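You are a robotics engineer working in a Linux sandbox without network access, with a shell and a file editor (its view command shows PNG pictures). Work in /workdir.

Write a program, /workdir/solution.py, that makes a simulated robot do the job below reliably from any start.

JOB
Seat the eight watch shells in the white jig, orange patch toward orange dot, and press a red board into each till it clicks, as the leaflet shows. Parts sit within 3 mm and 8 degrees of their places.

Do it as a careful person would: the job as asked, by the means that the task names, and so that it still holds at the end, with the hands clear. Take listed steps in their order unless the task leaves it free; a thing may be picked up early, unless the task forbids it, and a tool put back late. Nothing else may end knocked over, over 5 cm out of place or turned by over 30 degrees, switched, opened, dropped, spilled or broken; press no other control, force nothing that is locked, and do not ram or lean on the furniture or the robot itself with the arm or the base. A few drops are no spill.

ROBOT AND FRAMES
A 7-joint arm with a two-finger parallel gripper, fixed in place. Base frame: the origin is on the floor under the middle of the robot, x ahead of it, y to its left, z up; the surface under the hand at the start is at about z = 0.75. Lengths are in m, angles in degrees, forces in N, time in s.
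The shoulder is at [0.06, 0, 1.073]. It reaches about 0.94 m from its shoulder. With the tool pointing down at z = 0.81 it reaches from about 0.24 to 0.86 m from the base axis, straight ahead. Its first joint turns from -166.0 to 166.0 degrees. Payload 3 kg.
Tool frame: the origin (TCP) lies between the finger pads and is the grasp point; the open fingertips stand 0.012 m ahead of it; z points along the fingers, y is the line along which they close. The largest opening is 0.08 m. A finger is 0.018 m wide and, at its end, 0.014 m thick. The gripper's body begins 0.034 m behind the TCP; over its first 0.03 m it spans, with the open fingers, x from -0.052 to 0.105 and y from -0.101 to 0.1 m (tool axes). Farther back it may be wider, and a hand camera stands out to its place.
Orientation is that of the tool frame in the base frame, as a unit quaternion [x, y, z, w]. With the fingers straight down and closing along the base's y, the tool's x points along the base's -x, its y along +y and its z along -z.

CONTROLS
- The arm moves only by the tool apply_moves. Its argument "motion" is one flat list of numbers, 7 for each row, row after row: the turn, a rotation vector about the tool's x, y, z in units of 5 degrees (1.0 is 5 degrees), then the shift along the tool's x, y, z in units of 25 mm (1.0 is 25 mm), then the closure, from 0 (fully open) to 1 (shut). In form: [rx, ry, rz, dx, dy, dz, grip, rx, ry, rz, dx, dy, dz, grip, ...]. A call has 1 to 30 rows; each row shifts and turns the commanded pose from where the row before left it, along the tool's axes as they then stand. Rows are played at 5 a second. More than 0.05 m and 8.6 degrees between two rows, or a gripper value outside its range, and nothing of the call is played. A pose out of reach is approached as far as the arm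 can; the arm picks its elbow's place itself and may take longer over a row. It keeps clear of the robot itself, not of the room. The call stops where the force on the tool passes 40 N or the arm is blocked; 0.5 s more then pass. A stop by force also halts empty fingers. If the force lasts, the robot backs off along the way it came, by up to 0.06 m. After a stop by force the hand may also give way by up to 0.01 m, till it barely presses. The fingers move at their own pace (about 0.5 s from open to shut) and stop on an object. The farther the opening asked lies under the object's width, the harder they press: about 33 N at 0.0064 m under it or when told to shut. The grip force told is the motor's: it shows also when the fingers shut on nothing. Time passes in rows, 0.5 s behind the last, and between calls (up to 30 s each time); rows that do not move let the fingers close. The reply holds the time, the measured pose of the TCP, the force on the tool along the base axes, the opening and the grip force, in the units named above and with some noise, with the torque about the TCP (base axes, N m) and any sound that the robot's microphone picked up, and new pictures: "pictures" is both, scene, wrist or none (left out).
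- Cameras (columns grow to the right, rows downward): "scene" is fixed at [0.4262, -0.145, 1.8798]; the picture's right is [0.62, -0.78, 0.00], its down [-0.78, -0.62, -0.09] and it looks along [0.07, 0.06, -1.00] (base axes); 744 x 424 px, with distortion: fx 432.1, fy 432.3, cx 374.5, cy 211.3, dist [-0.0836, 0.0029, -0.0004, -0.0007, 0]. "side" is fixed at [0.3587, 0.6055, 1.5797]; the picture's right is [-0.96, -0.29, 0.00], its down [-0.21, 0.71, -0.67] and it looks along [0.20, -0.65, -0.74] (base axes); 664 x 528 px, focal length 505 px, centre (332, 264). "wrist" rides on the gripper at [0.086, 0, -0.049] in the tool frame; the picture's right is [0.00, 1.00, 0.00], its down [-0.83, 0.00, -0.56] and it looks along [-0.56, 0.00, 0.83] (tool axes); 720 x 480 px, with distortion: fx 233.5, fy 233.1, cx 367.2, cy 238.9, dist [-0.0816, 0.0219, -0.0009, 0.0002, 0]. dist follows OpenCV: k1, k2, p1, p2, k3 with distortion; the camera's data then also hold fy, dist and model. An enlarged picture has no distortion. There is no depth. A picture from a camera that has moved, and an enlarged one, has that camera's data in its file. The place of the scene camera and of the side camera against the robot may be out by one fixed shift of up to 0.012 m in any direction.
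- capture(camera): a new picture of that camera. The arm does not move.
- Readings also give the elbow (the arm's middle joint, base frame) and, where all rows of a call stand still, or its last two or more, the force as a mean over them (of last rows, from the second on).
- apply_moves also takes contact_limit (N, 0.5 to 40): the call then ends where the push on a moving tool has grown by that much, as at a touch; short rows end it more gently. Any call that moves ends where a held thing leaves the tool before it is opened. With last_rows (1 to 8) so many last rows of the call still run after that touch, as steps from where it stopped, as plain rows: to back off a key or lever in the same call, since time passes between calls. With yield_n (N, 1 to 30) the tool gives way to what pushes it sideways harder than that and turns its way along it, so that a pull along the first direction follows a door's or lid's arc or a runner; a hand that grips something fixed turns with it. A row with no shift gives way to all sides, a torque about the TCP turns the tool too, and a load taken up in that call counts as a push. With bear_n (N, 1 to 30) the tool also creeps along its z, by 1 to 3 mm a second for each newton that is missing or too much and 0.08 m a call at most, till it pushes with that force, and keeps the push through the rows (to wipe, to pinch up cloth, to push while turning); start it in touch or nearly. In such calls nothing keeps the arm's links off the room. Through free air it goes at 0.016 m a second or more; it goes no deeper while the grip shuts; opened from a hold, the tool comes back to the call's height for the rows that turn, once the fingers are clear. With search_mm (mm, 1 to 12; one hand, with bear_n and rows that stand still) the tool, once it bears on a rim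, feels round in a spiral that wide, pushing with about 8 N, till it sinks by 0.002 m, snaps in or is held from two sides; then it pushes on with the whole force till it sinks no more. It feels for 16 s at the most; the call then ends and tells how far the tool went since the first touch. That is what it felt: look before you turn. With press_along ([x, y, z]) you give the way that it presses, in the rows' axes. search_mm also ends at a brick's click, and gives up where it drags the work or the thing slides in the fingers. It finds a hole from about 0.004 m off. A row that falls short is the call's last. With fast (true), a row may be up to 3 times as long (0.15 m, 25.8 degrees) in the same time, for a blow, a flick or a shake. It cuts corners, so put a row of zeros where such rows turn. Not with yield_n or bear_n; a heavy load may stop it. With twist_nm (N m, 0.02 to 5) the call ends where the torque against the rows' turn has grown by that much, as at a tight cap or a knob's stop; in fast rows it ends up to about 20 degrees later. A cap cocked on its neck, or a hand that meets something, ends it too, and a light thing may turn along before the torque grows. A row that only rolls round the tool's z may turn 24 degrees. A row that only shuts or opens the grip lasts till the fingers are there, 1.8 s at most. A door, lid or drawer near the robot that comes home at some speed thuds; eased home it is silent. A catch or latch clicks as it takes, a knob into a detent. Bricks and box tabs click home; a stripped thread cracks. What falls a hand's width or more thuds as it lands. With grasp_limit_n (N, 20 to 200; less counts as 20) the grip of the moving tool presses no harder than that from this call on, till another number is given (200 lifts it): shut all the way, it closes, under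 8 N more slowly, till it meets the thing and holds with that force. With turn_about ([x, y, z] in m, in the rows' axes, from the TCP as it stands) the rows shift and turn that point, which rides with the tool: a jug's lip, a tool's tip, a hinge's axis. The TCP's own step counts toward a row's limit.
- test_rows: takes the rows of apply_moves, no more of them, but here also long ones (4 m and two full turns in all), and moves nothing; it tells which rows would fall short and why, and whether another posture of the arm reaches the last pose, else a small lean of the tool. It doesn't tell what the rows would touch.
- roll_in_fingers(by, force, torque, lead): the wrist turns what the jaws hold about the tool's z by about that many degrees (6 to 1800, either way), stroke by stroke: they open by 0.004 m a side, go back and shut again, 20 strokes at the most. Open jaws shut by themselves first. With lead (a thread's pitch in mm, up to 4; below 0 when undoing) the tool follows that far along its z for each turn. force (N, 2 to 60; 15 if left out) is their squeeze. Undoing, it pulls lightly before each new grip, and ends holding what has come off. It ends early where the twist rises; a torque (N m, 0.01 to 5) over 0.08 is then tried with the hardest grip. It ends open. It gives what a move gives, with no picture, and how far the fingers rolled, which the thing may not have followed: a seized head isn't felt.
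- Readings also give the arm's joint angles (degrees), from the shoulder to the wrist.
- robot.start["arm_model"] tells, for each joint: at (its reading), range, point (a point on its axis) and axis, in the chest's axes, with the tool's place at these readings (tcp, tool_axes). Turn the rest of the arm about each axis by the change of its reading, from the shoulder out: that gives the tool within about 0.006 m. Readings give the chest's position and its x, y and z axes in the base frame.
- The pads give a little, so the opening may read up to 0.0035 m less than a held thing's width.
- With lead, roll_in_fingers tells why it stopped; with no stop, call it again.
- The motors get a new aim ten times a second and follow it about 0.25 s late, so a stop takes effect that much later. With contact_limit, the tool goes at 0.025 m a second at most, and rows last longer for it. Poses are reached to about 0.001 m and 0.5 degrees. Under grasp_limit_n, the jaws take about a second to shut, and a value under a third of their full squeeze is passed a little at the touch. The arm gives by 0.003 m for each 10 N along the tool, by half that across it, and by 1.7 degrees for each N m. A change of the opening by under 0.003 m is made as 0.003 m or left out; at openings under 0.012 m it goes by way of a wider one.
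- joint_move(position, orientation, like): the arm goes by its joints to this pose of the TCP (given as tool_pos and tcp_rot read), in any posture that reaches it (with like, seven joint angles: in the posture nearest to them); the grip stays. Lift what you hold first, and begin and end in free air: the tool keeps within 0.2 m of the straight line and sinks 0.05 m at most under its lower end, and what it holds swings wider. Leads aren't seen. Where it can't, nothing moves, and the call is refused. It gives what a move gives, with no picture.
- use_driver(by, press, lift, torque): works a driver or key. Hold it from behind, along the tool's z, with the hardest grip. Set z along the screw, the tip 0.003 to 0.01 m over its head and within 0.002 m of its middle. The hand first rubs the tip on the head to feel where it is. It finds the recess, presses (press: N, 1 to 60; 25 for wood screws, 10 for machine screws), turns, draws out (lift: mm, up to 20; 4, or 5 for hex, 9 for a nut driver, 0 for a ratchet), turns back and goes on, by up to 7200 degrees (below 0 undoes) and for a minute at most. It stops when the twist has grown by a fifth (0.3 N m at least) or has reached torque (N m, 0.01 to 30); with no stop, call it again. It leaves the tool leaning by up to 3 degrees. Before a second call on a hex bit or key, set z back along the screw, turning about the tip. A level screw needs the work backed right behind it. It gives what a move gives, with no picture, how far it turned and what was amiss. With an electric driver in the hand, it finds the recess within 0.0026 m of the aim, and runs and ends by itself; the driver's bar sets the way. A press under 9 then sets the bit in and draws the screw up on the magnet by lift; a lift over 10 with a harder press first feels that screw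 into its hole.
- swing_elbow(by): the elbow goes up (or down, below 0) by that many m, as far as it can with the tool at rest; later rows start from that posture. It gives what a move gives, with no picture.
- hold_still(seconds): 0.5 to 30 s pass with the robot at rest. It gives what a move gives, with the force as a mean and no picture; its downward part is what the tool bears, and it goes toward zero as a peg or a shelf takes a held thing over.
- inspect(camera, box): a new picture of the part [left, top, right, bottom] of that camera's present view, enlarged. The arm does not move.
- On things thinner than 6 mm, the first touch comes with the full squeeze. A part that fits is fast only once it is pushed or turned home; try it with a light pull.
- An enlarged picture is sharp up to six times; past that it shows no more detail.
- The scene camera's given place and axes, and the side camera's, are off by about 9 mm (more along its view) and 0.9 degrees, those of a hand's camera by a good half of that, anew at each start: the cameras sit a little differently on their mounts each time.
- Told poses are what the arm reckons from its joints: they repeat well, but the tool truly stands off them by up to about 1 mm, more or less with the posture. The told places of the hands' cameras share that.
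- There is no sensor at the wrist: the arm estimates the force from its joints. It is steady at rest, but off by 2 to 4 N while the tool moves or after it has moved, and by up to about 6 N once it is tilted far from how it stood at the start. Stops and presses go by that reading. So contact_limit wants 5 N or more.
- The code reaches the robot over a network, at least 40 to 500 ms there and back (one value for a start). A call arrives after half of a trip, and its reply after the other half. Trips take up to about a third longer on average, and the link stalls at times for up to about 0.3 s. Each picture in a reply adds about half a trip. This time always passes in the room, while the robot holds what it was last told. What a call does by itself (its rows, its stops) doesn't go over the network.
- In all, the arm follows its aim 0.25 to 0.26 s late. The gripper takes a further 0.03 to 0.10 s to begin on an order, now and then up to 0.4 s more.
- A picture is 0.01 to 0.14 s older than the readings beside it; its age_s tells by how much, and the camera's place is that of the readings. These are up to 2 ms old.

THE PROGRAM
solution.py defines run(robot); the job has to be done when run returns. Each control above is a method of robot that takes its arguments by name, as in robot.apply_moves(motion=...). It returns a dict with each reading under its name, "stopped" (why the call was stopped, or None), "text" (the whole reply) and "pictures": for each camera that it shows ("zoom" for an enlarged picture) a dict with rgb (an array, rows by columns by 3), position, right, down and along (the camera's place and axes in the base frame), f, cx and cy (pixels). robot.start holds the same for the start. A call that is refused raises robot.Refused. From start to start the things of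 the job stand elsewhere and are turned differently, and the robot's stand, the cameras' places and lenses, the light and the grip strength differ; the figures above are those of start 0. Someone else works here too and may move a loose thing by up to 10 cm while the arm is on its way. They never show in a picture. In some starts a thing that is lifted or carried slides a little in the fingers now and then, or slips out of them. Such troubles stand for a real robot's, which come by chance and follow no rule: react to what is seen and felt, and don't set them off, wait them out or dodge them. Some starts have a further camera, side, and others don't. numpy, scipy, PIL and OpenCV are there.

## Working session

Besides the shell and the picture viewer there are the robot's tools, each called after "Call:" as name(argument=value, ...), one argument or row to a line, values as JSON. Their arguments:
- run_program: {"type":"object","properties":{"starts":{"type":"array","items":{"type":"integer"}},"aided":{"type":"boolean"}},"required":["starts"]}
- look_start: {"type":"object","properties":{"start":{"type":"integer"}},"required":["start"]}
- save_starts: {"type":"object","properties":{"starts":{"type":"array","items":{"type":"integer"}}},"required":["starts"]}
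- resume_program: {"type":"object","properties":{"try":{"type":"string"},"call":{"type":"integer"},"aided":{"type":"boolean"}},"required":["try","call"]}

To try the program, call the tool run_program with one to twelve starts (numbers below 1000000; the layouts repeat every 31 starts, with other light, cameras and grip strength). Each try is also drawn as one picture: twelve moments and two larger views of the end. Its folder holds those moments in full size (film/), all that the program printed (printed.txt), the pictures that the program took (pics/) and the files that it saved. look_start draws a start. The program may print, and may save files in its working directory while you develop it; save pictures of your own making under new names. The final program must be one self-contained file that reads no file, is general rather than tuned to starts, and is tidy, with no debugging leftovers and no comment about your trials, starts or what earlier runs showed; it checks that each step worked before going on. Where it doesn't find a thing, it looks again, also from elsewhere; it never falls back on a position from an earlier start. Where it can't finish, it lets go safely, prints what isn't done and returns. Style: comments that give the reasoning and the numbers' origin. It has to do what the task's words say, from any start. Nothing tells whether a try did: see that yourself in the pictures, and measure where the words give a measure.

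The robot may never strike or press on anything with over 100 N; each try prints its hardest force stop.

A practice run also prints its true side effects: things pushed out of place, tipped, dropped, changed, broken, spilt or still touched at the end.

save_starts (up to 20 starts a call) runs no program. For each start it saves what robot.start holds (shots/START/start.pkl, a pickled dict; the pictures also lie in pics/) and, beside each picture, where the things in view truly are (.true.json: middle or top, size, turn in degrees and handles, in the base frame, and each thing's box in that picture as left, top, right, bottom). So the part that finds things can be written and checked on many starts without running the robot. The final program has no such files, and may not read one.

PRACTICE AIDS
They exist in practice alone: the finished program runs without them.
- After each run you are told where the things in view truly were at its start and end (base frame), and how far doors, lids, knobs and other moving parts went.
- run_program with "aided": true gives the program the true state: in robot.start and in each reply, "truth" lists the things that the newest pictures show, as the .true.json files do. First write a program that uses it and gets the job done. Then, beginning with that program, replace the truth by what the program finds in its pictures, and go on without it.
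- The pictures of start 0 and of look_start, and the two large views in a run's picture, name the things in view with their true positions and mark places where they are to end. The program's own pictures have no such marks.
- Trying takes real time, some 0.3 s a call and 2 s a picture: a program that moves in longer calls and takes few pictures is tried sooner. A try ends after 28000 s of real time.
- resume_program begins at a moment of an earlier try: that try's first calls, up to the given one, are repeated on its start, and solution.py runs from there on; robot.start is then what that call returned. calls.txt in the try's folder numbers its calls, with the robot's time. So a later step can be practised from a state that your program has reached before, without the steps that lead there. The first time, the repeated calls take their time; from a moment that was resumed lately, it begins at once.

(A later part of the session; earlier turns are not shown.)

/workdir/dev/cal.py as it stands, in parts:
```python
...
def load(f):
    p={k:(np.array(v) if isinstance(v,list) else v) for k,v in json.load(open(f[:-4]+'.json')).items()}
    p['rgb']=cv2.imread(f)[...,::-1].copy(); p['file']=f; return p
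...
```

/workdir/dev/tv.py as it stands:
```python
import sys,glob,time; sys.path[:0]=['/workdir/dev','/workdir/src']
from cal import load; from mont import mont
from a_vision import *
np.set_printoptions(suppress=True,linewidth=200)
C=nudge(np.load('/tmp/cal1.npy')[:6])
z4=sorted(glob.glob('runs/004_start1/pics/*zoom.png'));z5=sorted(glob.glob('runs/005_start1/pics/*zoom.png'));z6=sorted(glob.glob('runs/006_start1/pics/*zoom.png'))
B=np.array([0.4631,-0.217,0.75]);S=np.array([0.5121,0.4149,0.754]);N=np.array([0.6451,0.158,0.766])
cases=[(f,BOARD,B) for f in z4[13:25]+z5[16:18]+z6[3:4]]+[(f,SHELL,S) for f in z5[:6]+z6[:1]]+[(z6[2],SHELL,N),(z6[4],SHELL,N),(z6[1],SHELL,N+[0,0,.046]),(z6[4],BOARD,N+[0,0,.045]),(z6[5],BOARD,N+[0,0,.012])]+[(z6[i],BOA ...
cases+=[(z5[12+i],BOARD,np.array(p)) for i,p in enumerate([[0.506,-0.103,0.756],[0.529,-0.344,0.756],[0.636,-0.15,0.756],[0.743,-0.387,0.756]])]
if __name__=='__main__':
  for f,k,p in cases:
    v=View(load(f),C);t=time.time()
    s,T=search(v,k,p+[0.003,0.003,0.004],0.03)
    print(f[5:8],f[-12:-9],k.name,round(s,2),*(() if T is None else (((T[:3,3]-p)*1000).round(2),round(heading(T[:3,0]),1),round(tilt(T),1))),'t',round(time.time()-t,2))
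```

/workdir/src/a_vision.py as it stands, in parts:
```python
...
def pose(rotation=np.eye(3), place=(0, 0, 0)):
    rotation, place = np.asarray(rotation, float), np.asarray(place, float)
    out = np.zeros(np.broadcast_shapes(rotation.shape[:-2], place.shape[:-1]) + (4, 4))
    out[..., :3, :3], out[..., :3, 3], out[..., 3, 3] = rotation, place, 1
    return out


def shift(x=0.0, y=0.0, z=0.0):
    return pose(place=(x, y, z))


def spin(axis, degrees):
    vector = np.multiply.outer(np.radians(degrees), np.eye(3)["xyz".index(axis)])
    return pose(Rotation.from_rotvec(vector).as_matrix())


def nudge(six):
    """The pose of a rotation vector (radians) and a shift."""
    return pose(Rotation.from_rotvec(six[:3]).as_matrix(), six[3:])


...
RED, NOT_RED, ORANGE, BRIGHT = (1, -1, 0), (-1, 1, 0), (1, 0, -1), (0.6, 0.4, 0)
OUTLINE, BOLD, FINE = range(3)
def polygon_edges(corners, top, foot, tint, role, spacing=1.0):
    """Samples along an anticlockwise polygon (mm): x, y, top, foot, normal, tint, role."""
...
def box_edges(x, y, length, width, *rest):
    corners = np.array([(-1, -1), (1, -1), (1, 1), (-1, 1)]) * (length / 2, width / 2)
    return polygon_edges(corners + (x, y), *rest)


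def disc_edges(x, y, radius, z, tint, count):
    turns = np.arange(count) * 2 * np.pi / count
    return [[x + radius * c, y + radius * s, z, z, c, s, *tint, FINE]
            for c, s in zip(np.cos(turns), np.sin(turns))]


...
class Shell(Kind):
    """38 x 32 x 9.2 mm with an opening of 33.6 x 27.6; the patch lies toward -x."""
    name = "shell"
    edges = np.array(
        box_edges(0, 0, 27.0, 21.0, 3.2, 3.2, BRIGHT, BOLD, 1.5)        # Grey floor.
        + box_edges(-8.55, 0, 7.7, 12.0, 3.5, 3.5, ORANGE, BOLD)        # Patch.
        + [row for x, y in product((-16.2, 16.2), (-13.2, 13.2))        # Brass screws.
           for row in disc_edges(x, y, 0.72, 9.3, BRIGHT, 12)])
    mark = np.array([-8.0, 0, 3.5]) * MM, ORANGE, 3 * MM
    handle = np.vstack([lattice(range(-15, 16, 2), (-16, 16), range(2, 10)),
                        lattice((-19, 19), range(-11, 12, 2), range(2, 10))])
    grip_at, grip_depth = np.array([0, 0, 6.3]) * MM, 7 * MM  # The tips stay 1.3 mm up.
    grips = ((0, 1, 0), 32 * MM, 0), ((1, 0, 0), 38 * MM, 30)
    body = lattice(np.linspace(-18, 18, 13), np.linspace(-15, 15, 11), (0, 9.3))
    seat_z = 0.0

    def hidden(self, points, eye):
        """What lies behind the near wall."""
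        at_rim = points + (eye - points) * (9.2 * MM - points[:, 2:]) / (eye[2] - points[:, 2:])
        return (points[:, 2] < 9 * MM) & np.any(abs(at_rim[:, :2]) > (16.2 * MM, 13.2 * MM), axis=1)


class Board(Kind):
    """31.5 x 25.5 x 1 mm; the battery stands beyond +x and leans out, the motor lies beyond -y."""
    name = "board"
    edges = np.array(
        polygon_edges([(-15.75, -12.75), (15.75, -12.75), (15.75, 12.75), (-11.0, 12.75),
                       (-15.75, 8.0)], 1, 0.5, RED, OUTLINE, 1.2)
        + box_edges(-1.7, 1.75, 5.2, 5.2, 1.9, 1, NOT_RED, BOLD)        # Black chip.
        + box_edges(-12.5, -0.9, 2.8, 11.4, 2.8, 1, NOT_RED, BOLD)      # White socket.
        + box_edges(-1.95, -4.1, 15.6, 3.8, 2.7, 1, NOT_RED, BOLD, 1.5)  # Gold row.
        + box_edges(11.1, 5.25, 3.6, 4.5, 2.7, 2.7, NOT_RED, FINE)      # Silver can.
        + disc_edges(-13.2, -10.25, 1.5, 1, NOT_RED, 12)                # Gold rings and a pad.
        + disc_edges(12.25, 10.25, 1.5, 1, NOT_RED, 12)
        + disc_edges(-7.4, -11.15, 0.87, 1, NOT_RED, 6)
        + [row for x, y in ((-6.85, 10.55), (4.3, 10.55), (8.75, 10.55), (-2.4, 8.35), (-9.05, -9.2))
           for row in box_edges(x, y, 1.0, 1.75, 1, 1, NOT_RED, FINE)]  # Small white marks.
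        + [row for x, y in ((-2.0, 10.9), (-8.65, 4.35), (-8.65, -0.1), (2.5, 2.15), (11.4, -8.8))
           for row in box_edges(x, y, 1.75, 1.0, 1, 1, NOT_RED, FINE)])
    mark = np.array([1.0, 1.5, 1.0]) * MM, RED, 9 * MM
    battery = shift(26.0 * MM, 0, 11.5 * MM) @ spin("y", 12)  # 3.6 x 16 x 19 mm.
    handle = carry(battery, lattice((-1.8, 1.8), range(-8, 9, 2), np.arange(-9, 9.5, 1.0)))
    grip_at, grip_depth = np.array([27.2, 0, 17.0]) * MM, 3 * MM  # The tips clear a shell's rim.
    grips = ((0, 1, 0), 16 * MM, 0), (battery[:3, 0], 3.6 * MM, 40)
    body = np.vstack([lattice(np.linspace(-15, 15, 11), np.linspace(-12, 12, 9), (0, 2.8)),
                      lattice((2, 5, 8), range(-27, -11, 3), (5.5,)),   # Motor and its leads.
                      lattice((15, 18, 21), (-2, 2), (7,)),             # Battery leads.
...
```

```bash
cd /workdir && python3 - <<'E'
s=open('src/a_vision.py').read()
def rep(a,b):
    global s
    assert a in s,a
    s=s.replace(a,b)
rep("""        box_edges(0, 0, 27.0, 21.0, 3.2, 3.2, BRIGHT, BOLD, 1.5)        # Grey floor.
        + box_edges(-8.55, 0, 7.7, 12.0, 3.5, 3.5, ORANGE, BOLD)        # Patch.
        + [row for x, y in product((-16.2, 16.2), (-13.2, 13.2))        # Brass screws.
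           for row in disc_edges(x, y, 0.72, 9.3, BRIGHT, 12)])""",
"""        box_edges(0, 0, 26.75, 20.75, 3.2, 3.2, BRIGHT, BOLD, 1.2)      # Grey floor.
        + box_edges(-8.58, 0, 7.8, 12.05, 3.43, 3.43, ORANGE, BOLD)     # Patch.
        + [row for x, y in product((-16.23, 16.23), (-13.23, 13.23))    # Brass screws.
           for row in disc_edges(x, y, 0.74, 9.15, BRIGHT, 10)])""")
rep("""        polygon_edges([(-15.75, -12.75), (15.75, -12.75), (15.75, 12.75), (-11.0, 12.75),
                       (-15.75, 8.0)], 1, 0.5, RED, OUTLINE, 1.2)
        + box_edges(-1.7, 1.75, 5.2, 5.2, 1.9, 1, NOT_RED, BOLD)        # Black chip.
        + box_edges(-12.5, -0.9, 2.8, 11.4, 2.8, 1, NOT_RED, BOLD)      # White socket.
        + box_edges(-1.95, -4.1, 15.6, 3.8, 2.7, 1, NOT_RED, BOLD, 1.5)  # Gold row.
        + box_edges(11.1, 5.25, 3.6, 4.5, 2.7, 2.7, NOT_RED, FINE)      # Silver can.
        + disc_edges(-13.2, -10.25, 1.5, 1, NOT_RED, 12)                # Gold rings and a pad.
        + disc_edges(12.25, 10.25, 1.5, 1, NOT_RED, 12)
        + disc_edges(-7.4, -11.15, 0.87, 1, NOT_RED, 6)
        + [row for x, y in ((-6.85, 10.55), (4.3, 10.55), (8.75, 10.55), (-2.4, 8.35), (-9.05, -9.2))
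           for row in box_edges(x, y, 1.0, 1.75, 1, 1, NOT_RED, FINE)]  # Small white marks.
        + [row for x, y in ((-2.0, 10.9), (-8.65, 4.35), (-8.65, -0.1), (2.5, 2.15), (11.4, -8.8))
           for row in box_edges(x, y, 1.75, 1.0, 1, 1, NOT_RED, FINE)])""",
"""        polygon_edges([(-15.83, -12.83), (15.83, -12.83), (15.83, 12.83), (-11.0, 12.83),
                       (-15.83, 8.0)], 0.95, 0.5, RED, OUTLINE, 1.2)
        + box_edges(-1.7, 1.73, 5.15, 5.15, 1.97, 1, NOT_RED, BOLD)     # Black chip.
        + box_edges(-12.46, -0.87, 2.73, 11.35, 2.67, 1, NOT_RED, BOLD)  # White socket.
        + box_edges(-1.91, -4.05, 15.6, 3.8, 2.55, 1, NOT_RED, BOLD, 1.5)  # Gold row.
        + box_edges(11.16, 5.16, 3.6, 4.5, 2.68, 2.68, NOT_RED, FINE)   # Silver can.
        + disc_edges(-13.2, -10.23, 1.46, 1.1, NOT_RED, 12)             # Gold rings and a pad.
        + disc_edges(12.23, 10.2, 1.46, 1.1, NOT_RED, 12)
        + disc_edges(-7.44, -11.13, 0.82, 1.1, NOT_RED, 6)
        + [row for x, y in ((-6.87, 10.55), (4.24, 10.55), (8.68, 10.55), (-2.42, 8.38), (-9.1, -9.2))
           for row in box_edges(x, y, 0.96, 1.7, 1.1, 1.1, NOT_RED, FINE)]  # Small white marks.
        + [row for x, y in ((-2.03, 10.9), (-8.7, 4.33), (-8.7, -0.1), (2.45, 2.12), (11.33, -8.8))
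           for row in box_edges(x, y, 1.7, 0.96, 1.1, 1.1, NOT_RED, FINE)])""")
open('src/a_vision.py','w').write(s)
E
python3 dev/tv.py
```

```text
004 052 board 0.8 [ 0.15 -0.12  0.22] 15.1 1.6 t 0.18
004 056 board 0.82 [0.13 0.1  0.47] 15.0 1.6 t 0.16
004 059 board 0.82 [-0.28 -0.21  0.11] 15.1 0.0 t 0.17
004 063 board 0.85 [ 0.08  0.22 -0.12] 15.0 0.1 t 0.17
004 066 board 0.83 [ 0.37  0.01 -0.23] 15.1 0.2 t 0.17
004 070 board 0.73 [ 0.73  0.09 -0.12] 15.2 0.2 t 0.31
004 074 board 0.81 [ 0.26 -0.03 -0.11] 15.0 0.1 t 0.16
004 077 board 0.82 [-0.04 -0.02 -0.22] 15.0 0.1 t 0.17
004 081 board 0.85 [-0.08  0.05 -0.27] 15.0 0.1 t 0.17
004 084 board 0.85 [-0.09 -0.31 -0.36] 15.0 0.1 t 0.16
004 088 board 0.81 [-0.28 -0.04  0.11] 15.1 1.1 t 0.16
004 091 board 0.8 [-0.08 -0.24  0.3 ] 15.0 1.5 t 0.16
005 058 board 0.89 [-0.01  0.01  0.12] 15.1 0.2 t 0.16
005 061 board 0.89 [0.15 0.64 0.31] 14.6 0.3 t 0.17
006 033 board 0.83 [ 0.07 -0.3   0.61] 15.0 0.4 t 0.16
005 003 shell 1.0 [ 0.25 -0.14 -0.3 ] -113.3 0.2 t 0.14
005 007 shell 1.0 [-0.02  0.13 -0.2 ] -113.4 0.1 t 0.13
005 011 shell 1.0 [ 0.16 -0.26  0.03] -113.4 0.1 t 0.14
005 014 shell 1.0 [-0.04 -0.07  0.17] -113.4 0.0 t 0.14
005 018 shell 1.0 [0.19 0.03 0.18] -113.4 0.1 t 0.14
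005 022 shell 1.0 [ 0.02 -0.18  0.01] -113.3 0.1 t 0.14
006 004 shell 0.99 [0.23 0.04 0.18] -113.4 0.1 t 0.13
006 029 shell 0.95 [-0.03 -0.16  0.31] -90.4 0.1 t 0.13
006 044 shell 0.65 [-0.07  0.92 -0.11] -90.4 6.4 t 0.82
006 016 shell 0.81 [-1.07 -0.41 -0.26] -90.5 0.2 t 0.13
006 044 board 0.78 [-0.57  0.34  1.54] -90.7 1.3 t 0.17
006 049 board 0.85 [-0.12  0.5   0.16] -90.3 0.4 t 0.18
006 059 board 0.78 [0.9  2.21 7.32] -90.7 7.1 t 0.17
006 064 board 0.87 [0.73 2.07 7.88] -90.6 5.4 t 0.18
006 093 board 0.74 [0.63 0.08 4.14] -88.9 0.2 t 0.37
005 041 board 0.83 [12.98 -3.44  2.92] -162.4 22.8 t 0.17
005 045 board 0.79 [13.13  3.53  8.47] -132.1 26.9 t 0.17
005 048 board 0.82 [-9.16 -7.45 -3.77] 78.1 7.4 t 0.17
005 052 board 0.86 [-5.67 11.69 -2.05] -14.5 13.7 t 0.23
```

```bash
cd /workdir && cut -c1-230 runs/006_start1/printed.txt | head -75; python3 - <<'E'
import pickle
s=pickle.load(open('/workdir/shots/0/start.pkl','rb'))
print({k:v for k,v in s.items() if k not in('pictures','text')})
for i in range(16):
    s=pickle.load(open(f'/workdir/shots/{i}/start.pkl','rb')); print(i,s['tool_pos'],s['tcp_rot'],s['joint angles'],s['chest position'],list(s['pictures']))
E
```

```text
go [0.5121 0.4149 0.824 ] err [ 0.7 -1.7 -1.3] [ 0.06 -0.1  -0.04] t 4.6 [98.7, 59.4, -63.3, 108.0, 64.6, 58.4, 118.7]
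go [0.5121 0.4149 0.779 ] err [0.3 0.  1. ] [ 0.13  0.22 -0.04] t 7.7 [95.9, 62.3, -58.5, 106.5, 67.6, 54.9, 117.7]
go [0.5121 0.4149 0.779 ] err [-0.5  0.  -0.9] [-0.38  0.16 -0.04] t 8.8 [96.6, 63.2, -59.1, 106.7, 68.4, 55.0, 117.6]
go [0.5121 0.4149 0.779 ] err [-0.3  0.3  0.7] [ 0.19 -0.29 -0.04] t 9.7 [96.2, 63.1, -59.2, 106.2, 67.8, 55.9, 117.9]
STOP stopped in row 17: the force on the tool changed by as much as was asked; the commanded pose now lies on the row's line, as far along as the tool got
go [0.5121 0.4149 0.759 ] err [0.3 0.5 7. ] [ 0.03 -0.25 -0.04] t 13.8 [95.3, 64.1, -57.8, 105.5, 68.6, 54.7, 117.7]
    {'stopped': "stopped in row 17: the force on the tool changed by as much as was asked; the commanded pose now lies on the row's line, as far along as the tool got", 'time_s': 13.8, 'tool_pos': [0.5124, 0.4154, 0.766], 'ft_forc
go [0.5121 0.4149 0.7675] err [-0.2 -0.2 -0.1] [-0.09  0.35 -0.04] t 14.7 [95.6, 63.7, -57.7, 106.1, 69.1, 54.2, 117.2]
    {'stopped': None, 'time_s': 16.2, 'tool_pos': [0.5119, 0.4147, 0.7676], 'ft_force': [0.5, -0.7, 1.3], 'mean force': [0.49, -0.69, 1.23], 'moment': [0.26, -0.22, 0.04], 'gripper_width': 0.032, 'gripper_force': 20.3}
held [-0.0002 -0.0002  0.0136]
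go [0.5121 0.4149 0.824 ] err [0.1 0.2 0.4] [-0.13 -0.22 -0.04] t 17.3 [99.5, 60.4, -64.3, 107.8, 65.4, 59.3, 118.7]
go [0.6451 0.158  0.826 ] err [-1.1  0.  -1.6] [0.16 0.   0.16] t 19.4 [72.6, 58.7, -63.8, 109.8, 64.7, 58.1, 67.9]
go [0.645  0.1577 0.7856] err [ 1.  -0.2  0.1] [-0.08  0.08 -0.16] t 21.8 [69.7, 61.4, -59.4, 108.3, 67.5, 54.9, 66.4]
go [0.645  0.1577 0.7856] err [-0.2  0.4  0.3] [ 0.    0.   -0.16] t 22.7 [69.9, 61.3, -59.4, 108.5, 67.5, 54.8, 66.4]
go [0.645  0.1577 0.7856] err [-0.3 -0.  -0.3] [0.   0.   0.32] t 23.7 [69.9, 61.3, -59.4, 108.6, 67.5, 54.8, 66.8]
    {'stopped': None, 'time_s': 24.8, 'tool_pos': [0.6446, 0.1578, 0.7831], 'ft_force': [0.7, -0.4, 1.6], 'moment': [0.24, 0.09, 0.07], 'gripper_width': 0.032, 'gripper_force': 20.0}
    {'stopped': None, 'time_s': 25.9, 'tool_pos': [0.6447, 0.1579, 0.7811], 'ft_force': [0.4, 0.9, 0.6], 'moment': [-0.03, -0.04, 0.0], 'gripper_width': 0.032, 'gripper_force': 19.5}
    {'stopped': None, 'time_s': 27.1, 'tool_pos': [0.6446, 0.1578, 0.7796], 'ft_force': [0.3, 0.4, 1.4], 'moment': [-0.05, 0.01, 0.05], 'gripper_width': 0.032, 'gripper_force': 20.0}
    {'stopped': None, 'time_s': 28.2, 'tool_pos': [0.6448, 0.1578, 0.7796], 'ft_force': [-0.6, 0.2, 5.3], 'moment': [0.11, 0.07, 0.06], 'gripper_width': 0.032, 'gripper_force': 20.4}
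    {'stopped': None, 'time_s': 29.7, 'tool_pos': [0.6448, 0.1578, 0.7796], 'ft_force': [-0.4, 0.4, 0.1], 'mean force': [-0.39, 0.39, 0.24], 'moment': [-0.03, -0.08, 0.03], 'gripper_width': 0.0421, 'gripper_force': 0.0}
go [0.6451 0.158  0.826 ] err [-0.4 -0.5 -1.9] [-0.    0.16 -0.16] t 30.8 [71.8, 57.3, -62.5, 110.0, 63.5, 56.6, 67.8]
go [ 0.4892 -0.21    0.831 ] err [-0.7  0.3  0.4] [-0.24  0.08 -0.06] t 35.7 [41.1, 34.5, -61.8, 137.4, 54.0, 38.2, -78.3]
go [ 0.4892 -0.21    0.786 ] err [ 0.   0.4 -0.6] [-0.24  0.08  0.07] t 38.4 [33.3, 39.2, -52.1, 135.1, 61.1, 34.8, -82.7]
go [ 0.4892 -0.21    0.786 ] err [ 0.7 -0.6  0.7] [0.44 0.17 0.07] t 39.3 [33.6, 39.1, -52.3, 135.2, 61.1, 34.3, -82.6]
go [ 0.4892 -0.21    0.786 ] err [-0.2 -0.1 -0.3] [ 0.04 -0.34  0.07] t 40.2 [33.1, 38.9, -51.9, 135.2, 61.6, 34.4, -83.2]
go [ 0.4892 -0.21    0.771 ] err [-0.4 -0.2 -0.5] [-0.36  0.07  0.07] t 41.1 [31.8, 41.4, -50.2, 134.0, 64.1, 34.8, -84.7]
[0.02658162 0.         0.0205    ]
    {'stopped': None, 'time_s': 42.5, 'tool_pos': [0.4888, -0.21, 0.7707], 'ft_force': [-0.8, 1.3, 2.1], 'mean force': [-0.64, 1.2, 2.0], 'moment': [-0.06, -0.18, 0.03], 'gripper_width': 0.0164, 'gripper_force': 18.2}
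go [ 0.4888 -0.21    0.8307] err [0.4 0.7 0.4] [0.45 0.06 0.18] t 43.6 [41.1, 34.3, -61.5, 137.6, 53.9, 37.3, -78.0]
go [0.6451 0.1314 0.8315] err [-0.5 -0.5  1.9] [-0.08  0.57 -0.32] t 47.1 [71.2, 56.8, -64.4, 111.7, 64.2, 57.6, 64.4]
go [0.6451 0.1314 0.7985] err [ 0.2 -0.7 -0.3] [0.08 0.08 0.  ] t 49.4 [68.6, 59.4, -60.5, 110.3, 66.3, 55.1, 64.2]
go [0.6451 0.1314 0.7985] err [ 0.3 -0.5 -0.5] [0.16 0.16 0.16] t 50.3 [68.6, 59.5, -60.5, 110.3, 66.3, 55.2, 64.2]
go [0.6451 0.1314 0.7985] err [-0.1  0.8  0.8] [-0.08 -0.57 -0.4 ] t 51.2 [69.2, 59.6, -60.7, 110.4, 65.9, 54.8, 64.3]
    {'stopped': None, 'time_s': 53.7, 'tool_pos': [0.6447, 0.1325, 0.7975], 'ft_force': [0.2, 0.5, 0.2], 'moment': [0.07, -0.12, -0.09], 'gripper_width': 0.0164, 'gripper_force': 18.5}
    {'stopped': None, 'time_s': 54.9, 'tool_pos': [0.6449, 0.1325, 0.7959], 'ft_force': [-0.2, 0.3, 2.6], 'moment': [0.12, -0.22, -0.09], 'gripper_width': 0.0164, 'gripper_force': 19.0}
    {'stopped': None, 'time_s': 56.0, 'tool_pos': [0.6448, 0.1324, 0.7942], 'ft_force': [-0.5, 0.2, 4.3], 'moment': [0.07, -0.18, -0.03], 'gripper_width': 0.0164, 'gripper_force': 19.0}
    {'stopped': None, 'time_s': 57.1, 'tool_pos': [0.6448, 0.1323, 0.7925], 'ft_force': [-1.2, 0.2, 3.9], 'moment': [0.01, -0.29, 0.01], 'gripper_width': 0.0164, 'gripper_force': 18.5}
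    {'stopped': None, 'time_s': 58.2, 'tool_pos': [0.6453, 0.1324, 0.7913], 'ft_force': [-1.9, 0.9, 6.7], 'moment': [-0.05, -0.29, -0.04], 'gripper_width': 0.0164, 'gripper_force': 18.6}
    {'stopped': None, 'time_s': 59.3, 'tool_pos': [0.6453, 0.1321, 0.7905], 'ft_force': [-1.1, -0.3, 8.3], 'moment': [0.11, -0.29, -0.03], 'gripper_width': 0.0164, 'gripper_force': 18.5}
    {'stopped': None, 'time_s': 62.8, 'tool_pos': [0.6454, 0.1322, 0.7915], 'ft_force': [-0.7, 1.1, 1.3], 'mean force': [-0.63, 0.98, 1.49], 'moment': [-0.05, -0.14, 0.03], 'gripper_width': 0.0261, 'gripper_force': 0.0}
go [0.6454 0.1322 0.8215] err [-0.6  0.2 -4.1] [0.08 0.08 0.16] t 63.7 [69.7, 57.2, -61.9, 111.1, 64.0, 55.9, 65.2]
go [0.6451 0.158  0.821 ] err [-0.3  0.1 -0.4] [-0.11 -0.46 -0.11] t 68.2 [65.0, 48.6, -52.7, 111.4, 53.3, 47.9, -17.7]
go [0.6451 0.158  0.79  ] err [ 0.4 -0.6  0.1] [0.11 0.11 0.11] t 69.1 [62.3, 51.5, -49.4, 109.7, 54.9, 46.5, -18.2]
go [0.6451 0.158  0.79  ] err [ 0.3 -0.2  0.3] [0.11 0.11 0.11] t 70.0 [62.3, 51.5, -49.4, 109.7, 54.9, 46.5, -18.2]
go [0.6451 0.158  0.79  ] err [-1.   0.2  0.3] [-0.46 -0.11  0.11] t 70.9 [62.3, 51.1, -49.2, 110.1, 55.4, 46.1, -18.7]
    {'stopped': None, 'time_s': 72.0, 'tool_pos': [0.644, 0.1584, 0.7887], 'ft_force': [-0.7, 0.8, 0.8], 'moment': [0.05, -0.22, -0.1], 'gripper_width': 0.0, 'gripper_force': 6.4}
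    {'stopped': None, 'time_s': 72.9, 'tool_pos': [0.6444, 0.1582, 0.7877], 'ft_force': [-1.2, 0.7, 1.5], 'moment': [0.08, -0.27, -0.07], 'gripper_width': 0.0, 'gripper_force': 6.5}
    {'stopped': None, 'time_s': 73.8, 'tool_pos': [0.6442, 0.1583, 0.7867], 'ft_force': [-1.0, 1.3, 1.4], 'moment': [-0.09, -0.26, -0.15], 'gripper_width': 0.0, 'gripper_force': 6.4}
    {'stopped': None, 'time_s': 74.7, 'tool_pos': [0.6442, 0.1582, 0.7859], 'ft_force': [-0.5, 1.5, 1.6], 'moment': [-0.21, -0.19, -0.03], 'gripper_width': 0.0, 'gripper_force': 6.0}
    {'stopped': None, 'time_s': 75.7, 'tool_pos': [0.6443, 0.1582, 0.7859], 'ft_force': [-0.6, 1.6, 3.3], 'moment': [-0.22, -0.19, -0.03], 'gripper_width': 0.0, 'gripper_force': 6.0}
    {'stopped': None, 'time_s': 76.6, 'tool_pos': [0.6445, 0.1582, 0.7858], 'ft_force': [-1.0, 1.6, 5.8], 'moment': [-0.24, -0.16, -0.03], 'gripper_width': 0.0, 'gripper_force': 6.3}
    {'stopped': None, 'time_s': 77.5, 'tool_pos': [0.645, 0.1584, 0.7856], 'ft_force': [-1.4, 1.6, 8.1], 'moment': [-0.23, -0.16, -0.04], 'gripper_width': 0.0, 'gripper_force': 6.0}
    {'stopped': None, 'time_s': 78.4, 'tool_pos': [0.6452, 0.1585, 0.7856], 'ft_force': [-2.8, 1.5, 10.5], 'moment': [-0.23, -0.13, -0.04], 'gripper_width': 0.0, 'gripper_force': 6.3}
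    {'stopped': None, 'time_s': 79.3, 'tool_pos': [0.6452, 0.1585, 0.7856], 'ft_force': [-1.3, 0.9, 12.1], 'moment': [-0.24, -0.14, -0.03], 'gripper_width': 0.0, 'gripper_force': 5.4}
    {'stopped': None, 'time_s': 80.2, 'tool_pos': [0.6453, 0.1587, 0.7855], 'ft_force': [-1.9, 0.8, 14.2], 'moment': [-0.24, -0.14, -0.04], 'gripper_width': 0.0, 'gripper_force': 6.3}
    {'stopped': None, 'time_s': 81.1, 'tool_pos': [0.6453, 0.1586, 0.7854], 'ft_force': [-1.5, 2.1, 16.1], 'moment': [-0.23, -0.14, -0.04], 'gripper_width': 0.0, 'gripper_force': 6.1}
    {'stopped': None, 'time_s': 82.0, 'tool_pos': [0.6449, 0.1583, 0.7847], 'ft_force': [-3.7, 0.7, 16.9], 'moment': [-0.35, -0.04, -0.15], 'gripper_width': 0.0, 'gripper_force': 5.9, 'heard': 'snap'}
    {'stopped': None, 'time_s': 83.0, 'tool_pos': [0.645, 0.1583, 0.7847], 'ft_force': [-4.2, 0.7, 19.4], 'moment': [-0.37, -0.03, -0.13], 'gripper_width': 0.0, 'gripper_force': 5.8}
    {'stopped': None, 'time_s': 83.9, 'tool_pos': [0.645, 0.1583, 0.7847], 'ft_force': [-4.3, 0.6, 20.9], 'moment': [-0.33, -0.01, -0.09], 'gripper_width': 0.0, 'gripper_force': 6.3}
    {'stopped': None, 'time_s': 84.8, 'tool_pos': [0.645, 0.1584, 0.7847], 'ft_force': [-5.2, 0.5, 23.3], 'moment': [-0.35, 0.0, -0.09], 'gripper_width': 0.0, 'gripper_force': 6.2}
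    {'stopped': None, 'time_s': 85.7, 'tool_pos': [0.645, 0.1584, 0.7846], 'ft_force': [-6.2, 0.4, 25.6], 'moment': [-0.35, 0.01, -0.1], 'gripper_width': 0.0, 'gripper_force': 6.4}
go [0.6451 0.158  0.821 ] err [ -0.9   0.1 -11.5] [ 0.11  0.23 -0.11] t 88.0 [64.0, 49.8, -51.7, 110.6, 53.6, 48.1, -17.6]
go [0.6  0.55 1.05] err [-2.   0.9  0.2] [-0.15 -0.18  0.02] t 92.3 [70.2, 61.2, -61.4, 45.7, 50.1, 92.0, 111.2]
go [0.6  0.25 1.05] err [-1.  -0.2  0.3] [-0.03  0.32  0.18] t 95.5 [95.0, 40.4, -84.8, 107.6, 42.6, 73.4, 77.2]
go [ 0.6  -0.1   1.05] err [0.3 0.1 0.1] [-0.25  0.06  0.02] t 98.9 [72.2, 28.8, -90.9, 118.4, 32.2, 65.8, 46.7]
{'stopped': None, 'time_s': 0.0, 'tool_pos': [0.4464, -0.2437, 0.9978], 'tcp_rot': [0.0, 1.0, 0.001, 0.0], 'ft_force': [0.0, 0.0, 0.0], 'moment': [0.0, 0.0, 0.0], 'gripper_width': 0.08, 'gripper_force': 0.2, 'joint angles': [24.4, -17.4, -56.0, 140.9, -18.6, 50.6, -18.2], 'elbow': [0.0419, -0.0831, 1.3881], 'chest position': [0.0001, 0.0, 1.0731], 'chest axes': [[1.0, 0.0, 0.0], [0.0, 1.0, 0.0], [0.0, 0.0, 1.0]], 'arm_model': {'at': [24.38, -17.43, -55.98, 140.92, -18.64, 50.59, -18.23], 'range': [[-164.0, 164.0], [-99.0, 99.0], [-164.0, 164.0], [6.0, 174.0], [-164.0, 164.0], [-33.0, 179.0], [-209.0, 119.0]], 'point': [[0.06, 0.0, 0.0], [0.06, 0.0, 0.0], [-0.0262, -0.0391, 0.3015], [0.0421, -0.0832, 0.3153], [0.3628, -0.2164, 0.1318], [0.3628, -0.2164, 0.1318], [0.4464, -0.2438, 0.0248]], 'axis': [[0.0, 0.0, 1.0], [-0.4127, 0.9109, 0.0], [-0.2728, -0.1236, 0.9541], [0.4893, 0.836, 0.2483], [0.734, -0.241, -0.635], [0.3131, 0.9497, 0.0014], [0.0003, 0.0013, -1.0]], 'slides': [False, False, False, False, False, False, False], 'tcp': [0.4465, -0.2437, -0.0752], 'tool_axes': [[-1.0, 0.0002, -0.0003], [0.0002, 1.0, 0.0013], [0.0003, 0.0013, -1.0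]]}}
0 [0.4464, -0.2437, 0.9978] [0.0, 1.0, 0.001, 0.0] [24.4, -17.4, -56.0, 140.9, -18.6, 50.6, -18.2] [0.0001, 0.0, 1.0731] ['scene', 'wrist', 'side']
1 [0.4377, 0.3009, 1.0635] [0.0, 1.0, 0.0, 0.0] [38.5, -10.5, 0.1, 131.7, 0.0, 58.8, 38.5] [0.0, 0.0001, 1.0732] ['scene', 'wrist', 'side']
2 [0.4846, -0.0264, 1.0223] [0.0, 1.0, 0.0, 0.0] [-2.2, -17.5, -1.4, 145.3, -0.5, 52.3, -3.2] [0.0, -0.0002, 1.0729] ['scene', 'wrist', 'side']
3 [0.4846, -0.0134, 1.0033] [0.0, 1.0, 0.0, 0.0] [-0.5, -15.9, -1.3, 146.8, -0.5, 49.1, -1.4] [0.0001, 0.0001, 1.073] ['scene', 'wrist', 'side']
4 [0.424, -0.2155, 1.0881] [0.0, 1.0, 0.0, 0.0] [-9.1, -23.9, -19.8, 139.4, -8.8, 63.6, -23.3] [-0.0, -0.0002, 1.073] ['scene', 'wrist', 'side']
5 [0.435, -0.2148, 1.068] [0.0, 1.0, 0.0, 0.0] [-1.9, -22.0, -26.2, 139.9, -11.0, 60.5, -20.9] [0.0001, -0.0003, 1.073] ['scene', 'wrist', 'side']
6 [0.4645, 0.2063, 1.0834] [0.0, 1.0, 0.0, 0.001] [26.8, -16.6, 0.2, 134.9, 0.1, 61.7, 27.0] [-0.0, -0.0001, 1.073] ['scene', 'wrist', 'side']
7 [0.4369, 0.1805, 1.0285] [0.0, 1.0, 0.0, 0.0] [24.7, -19.5, 0.9, 146.1, 0.4, 53.4, 25.3] [0.0001, 0.0001, 1.0731] ['scene', 'wrist', 'side']
8 [0.5184, -0.0077, 1.072] [0.0, 1.0, 0.0, 0.0] [0.1, -15.2, -1.0, 135.3, -0.3, 59.9, -0.7] [-0.0, 0.0001, 1.073] ['scene', 'wrist', 'side']
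9 [0.2462, 0.4697, 1.0012] [0.001, 1.0, 0.001, 0.0] [67.3, -2.3, 1.1, 132.3, 0.1, 49.9, 68.4] [-0.0, -0.0, 1.0729] ['scene', 'wrist', 'side']
10 [0.1718, 0.3474, 1.0925] [-0.001, 1.0, 0.0, 0.0] [71.4, -33.8, 0.7, 148.0, 0.4, 65.8, 71.7] [-0.0001, 0.0001, 1.0727] ['scene', 'wrist', 'side']
11 [0.4034, 0.2697, 1.0647] [0.0, 1.0, 0.0, 0.0] [36.1, -18.7, 1.9, 139.7, 0.7, 59.0, 37.5] [0.0002, 0.0, 1.073] ['scene', 'wrist', 'side']
12 [0.3923, -0.1102, 1.0658] [0.002, 1.0, 0.0, 0.0] [-17.2, -35.5, -1.1, 153.1, -0.7, 62.4, -17.5] [-0.0, -0.0001, 1.073] ['scene', 'wrist', 'side']
13 [0.421, -0.2407, 1.014] [0.001, 1.0, 0.0, -0.002] [12.7, -21.6, -45.5, 143.7, -19.1, 53.5, -18.9] [0.0, 0.0, 1.0729] ['scene', 'wrist', 'side']
14 [0.3643, -0.1583, 1.0791] [0.0, 1.0, 0.0, 0.0] [-26.1, -37.7, -1.3, 152.7, -0.9, 65.0, -26.7] [0.0001, 0.0, 1.073] ['scene', 'wrist', 'side']
15 [0.4378, -0.2091, 1.0636] [0.0, 1.0, 0.0, 0.0] [-1.3, -21.7, -26.1, 140.4, -10.9, 59.7, -20.2] [-0.0001, 0.0001, 1.073] ['scene', 'wrist', 'side']
```

```bash
cd /workdir && cat > dev/exp1.py <<'E'

import pickle
DOWN = spin("y", 180)
def run(robot):
    st = dict(r=robot.start)
    def tool(): return pose(Rotation.from_quat(st['r']["tcp_rot"]).as_matrix(), st['r']["tool_pos"])
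    st['c'] = tool(); log = []
    def go(T, tag, step=0.04, still=0, **k):
        a = st['c']; d = inv(a) @ T; rv = Rotation.from_matrix(d[:3,:3]).as_rotvec()
        n = int(max(1, np.ceil(norm(d[:3,3])/step-1e-6), np.ceil(np.degrees(norm(rv))/8)))
        S = [a @ nudge(np.r_[rv, d[:3,3]]*i/n) for i in range(n+1)] + [T]*still
        rows = []
        for p, q in zip(S, S[1:]):
            s = inv(p) @ q; rows += [*Rotation.from_matrix(s[:3,:3]).as_rotvec(degrees=True)/5, *s[:3,3]/0.025, 0.8]
        st['r'] = r = robot.apply_moves(motion=[float(v) for v in rows], **k); st['c'] = T
        m = tool()
        print(tag, ((T[:3,3]-P0)*1000).round(1), 'err', ((m[:3,3]-T[:3,3])*1000).round(1), Rotation.from_matrix(m[:3,:3]@T[:3,:3].T).as_rotvec(degrees=True).round(2), r['joint angles'], r['ft_force'], r['stopped'] or '')
    P0 = np.array([0.6,0.05,0.85]); T0 = shift(*P0) @ spin('z', -90) @ DOWN
    np.set_printoptions(suppress=True)
    go(shift(z=0.05)@T0, 'hover'); go(T0, 'down')
    for i in range(3): go(T0, 'still')
    for ax in range(2):
        for k in list(range(1,9))+list(range(7,-1,-1)):
            go(shift(*np.eye(3)[ax]*k*0.0003)@T0, 'xy'[ax])
    for dx in (0,0,0,0.0003,0.0006,-0.0003):
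        go(shift(x=dx,z=0.015)@T0, 'up'); go(shift(x=dx)@T0, 'dn', step=0.003)
    for k in range(1,13): go(shift(z=-k*0.001)@T0, 'z1')
    for k in range(1,10): go(shift(z=-0.012-k*0.003)@T0, 'z3')
    go(T0,'up')
    for k in range(1,10): go(shift(z=-k*0.003)@T0, 'z3c', step=0.001, contact_limit=8)
E
cat src/a_vision.py dev/exp1.py > solution.py
```

```text
(no output)
```

Call:
run_program(
  starts=[1],
  aided=true,
)

```text
start 1: the program ran to its end; ended at 84 s after 80 calls; force stops 0; side effects: none; picture: runs/007_start1/film.png
truly, at the start (base frame, m): bare watch shell middle [0.542, 0.483, 0.759], turned -106.0 degrees; bare watch shell middle [0.512, 0.415, 0.759], turned -113.0 degrees; bare watch shell middle [0.593, 0.46, 0.759], turned 56.0 degrees; bare watch shell middle [0.563, 0.392, 0.759], turned -116.0 degrees; bare watch shell middle [0.644, 0.438, 0.759], turned -125.0 degrees; bare watch shell middle [0.614, 0.37, 0.759], turned 70.0 degrees; bare watch shell middle [0.695, 0.415, 0.759], turned -115.0 degrees; bare watch shell middle [0.666, 0.347, 0.759], turned -104.0 degrees; red watch board middle [0.472, -0.222, 0.761], turned 15.0 degrees; red watch board middle [0.84, -0.28, 0.761], turned 73.0 degrees; red watch board middle [0.484, -0.009, 0.761], turned -16.0 degrees; red watch board middle [0.636, -0.15, 0.762], turned 78.0 degrees; red watch board middle [0.75, -0.065, 0.761], turned 47.0 degrees; red watch board middle [0.506, -0.103, 0.766], turned -162.0 degrees; red watch board middle [0.743, -0.387, 0.762], turned -15.0 degrees; red watch board middle [0.529, -0.344, 0.77], turned -132.0 degrees
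truly, at the end (base frame, m): bare watch shell middle [0.542, 0.483, 0.759], turned -106.0 degrees; bare watch shell middle [0.512, 0.415, 0.759], turned -113.0 degrees; bare watch shell middle [0.593, 0.46, 0.759], turned 56.0 degrees; bare watch shell middle [0.563, 0.392, 0.759], turned -116.0 degrees; bare watch shell middle [0.644, 0.438, 0.759], turned -125.0 degrees; bare watch shell middle [0.614, 0.37, 0.759], turned 70.0 degrees; bare watch shell middle [0.695, 0.415, 0.759], turned -115.0 degrees; bare watch shell middle [0.666, 0.347, 0.759], turned -104.0 degrees; red watch board middle [0.472, -0.222, 0.761], turned 15.0 degrees; red watch board middle [0.84, -0.28, 0.761], turned 73.0 degrees; red watch board middle [0.484, -0.009, 0.761], turned -16.0 degrees; red watch board middle [0.636, -0.15, 0.762], turned 78.0 degrees; red watch board middle [0.75, -0.065, 0.761], turned 47.0 degrees; red watch board middle [0.506, -0.103, 0.766], turned -162.0 degrees; red watch board middle [0.743, -0.387, 0.762], turned -15.0 degrees; red watch board middle [0.529, -0.344, 0.77], turned -132.0 degrees
.24 -0.08  0.16] [18.2, 21.7, -12.3, 128.8, 8.6, 30.1, 89.2] [0.1, 0.2, 1.2] 
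z1 [  0.   0. -12.] err [0.  0.2 0.1] [-0.24 -0.08  0.16] [18.2, 21.8, -12.2, 128.8, 8.6, 30.0, 89.2] [0.3, 0.1, 1.4] 
z3 [  0.   0. -15.] err [-0.1  0.2  0.4] [-0.24 -0.08  0.16] [18.1, 22.2, -12.1, 128.8, 8.8, 29.7, 89.0] [-0.5, 0.1, 0.3] 
z3 [  0.   0. -18.] err [-0.2  0.1 -0.2] [-0.24 -0.08  0.16] [18.0, 22.7, -12.0, 128.7, 9.0, 29.3, 88.9] [0.2, 1.1, 1.2] 
z3 [  0.   0. -21.] err [ 0.7 -0.1  0.9] [-0.24 -0.24  0.16] [17.9, 23.1, -11.9, 128.6, 9.1, 29.0, 88.8] [-1.5, 0.0, 0.8] 
z3 [  0.   0. -24.] err [0.4 0.  0.7] [-0.24 -0.08  0.16] [17.8, 23.5, -11.8, 128.5, 9.3, 28.7, 88.7] [-0.6, -0.2, 2.0] 
z3 [  0.   0. -27.] err [0.3 0.  0.2] [-0.24 -0.08  0.16] [17.7, 23.9, -11.6, 128.5, 9.5, 28.3, 88.5] [0.0, 0.4, 1.9] 
z3 [  0.   0. -30.] err [ 0.4 -0.1  0.9] [-0.24 -0.08  0.16] [17.7, 24.3, -11.5, 128.4, 9.6, 28.0, 88.4] [-0.4, -0.3, 0.9] 
z3 [  0.   0. -33.] err [0.4 0.  0.7] [-0.24 -0.08  0.16] [17.6, 24.7, -11.4, 128.3, 9.8, 27.7, 88.3] [-0.2, 1.0, 1.5] 
z3 [  0.   0. -36.] err [0.3 0.2 0.5] [-0.24 -0.08  0.16] [17.5, 25.1, -11.3, 128.3, 10.0, 27.3, 88.2] [-0.8, 0.6, 1.0] 
z3 [  0.   0. -39.] err [0.4 0.  0.6] [-0.24 -0.08  0.16] [17.4, 25.5, -11.2, 128.2, 10.1, 27.0, 88.1] [-1.5, 2.2, 2.0] 
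up [0. 0. 0.] err [0.  0.  0.2] [-0.24 -0.08  0.16] [18.7, 20.2, -12.8, 129.0, 8.1, 31.4, 89.5] [-0.5, 0.3, 0.3] 
z3c [ 0.  0. -3.] err [ 0.1 -0.1  0.7] [-0.24 -0.08  0.16] [18.6, 20.6, -12.7, 128.9, 8.2, 31.1, 89.4] [0.0, -0.4, 1.4] 
z3c [ 0.  0. -6.] err [ 0.  -0.1  0. ] [-0.24 -0.08  0.16] [18.5, 21.1, -12.6, 128.8, 8.4, 30.7, 89.3] [0.4, -0.9, 0.7] 
z3c [ 0.  0. -9.] err [ 0.3 -0.1  0. ] [-0.24 -0.08  0.16] [18.4, 21.5, -12.5, 128.8, 8.6, 30.4, 89.2] [-0.3, -0.5, 0.5] 
z3c [  0.   0. -12.] err [0.2 0.  0.1] [-0.24 -0.08  0.16] [18.3, 21.9, -12.4, 128.8, 8.8, 30.0, 89.0] [-0.4, -0.1, 1.9] 
z3c [  0.   0. -15.] err [0.3 0.  0. ] [-0.24 -0.08  0.16] [18.3, 22.3, -12.3, 128.7, 8.9, 29.7, 88.9] [-0.3, -0.6, 1.3] 
z3c [  0.   0. -18.] err [ 0.2 -0.1  0. ] [-0.24 -0.08  0.16] [18.2, 22.7, -12.1, 128.7, 9.1, 29.3, 88.8] [0.5, 0.4, 1.5] 
z3c [  0.   0. -21.] err [0.1 0.2 0.2] [-0.24 -0.08  0.16] [18.1, 23.1, -12.0, 128.6, 9.3, 29.0, 88.7] [0.1, 0.0, 1.8] 
z3c [  0.   0. -24.] err [0.4 0.2 0.6] [-0.24 -0.08  0.16] [18.0, 23.5, -11.9, 128.5, 9.4, 28.7, 88.6] [-0.7, -0.5, 3.0] 
z3c [  0.   0. -27.] err [0.2 0.  0.6] [-0.24 -0.08  0.16] [17.9, 23.9, -11.8, 128.5, 9.6, 28.3, 88.5] [-1.5, -0.1, 2.5]
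```

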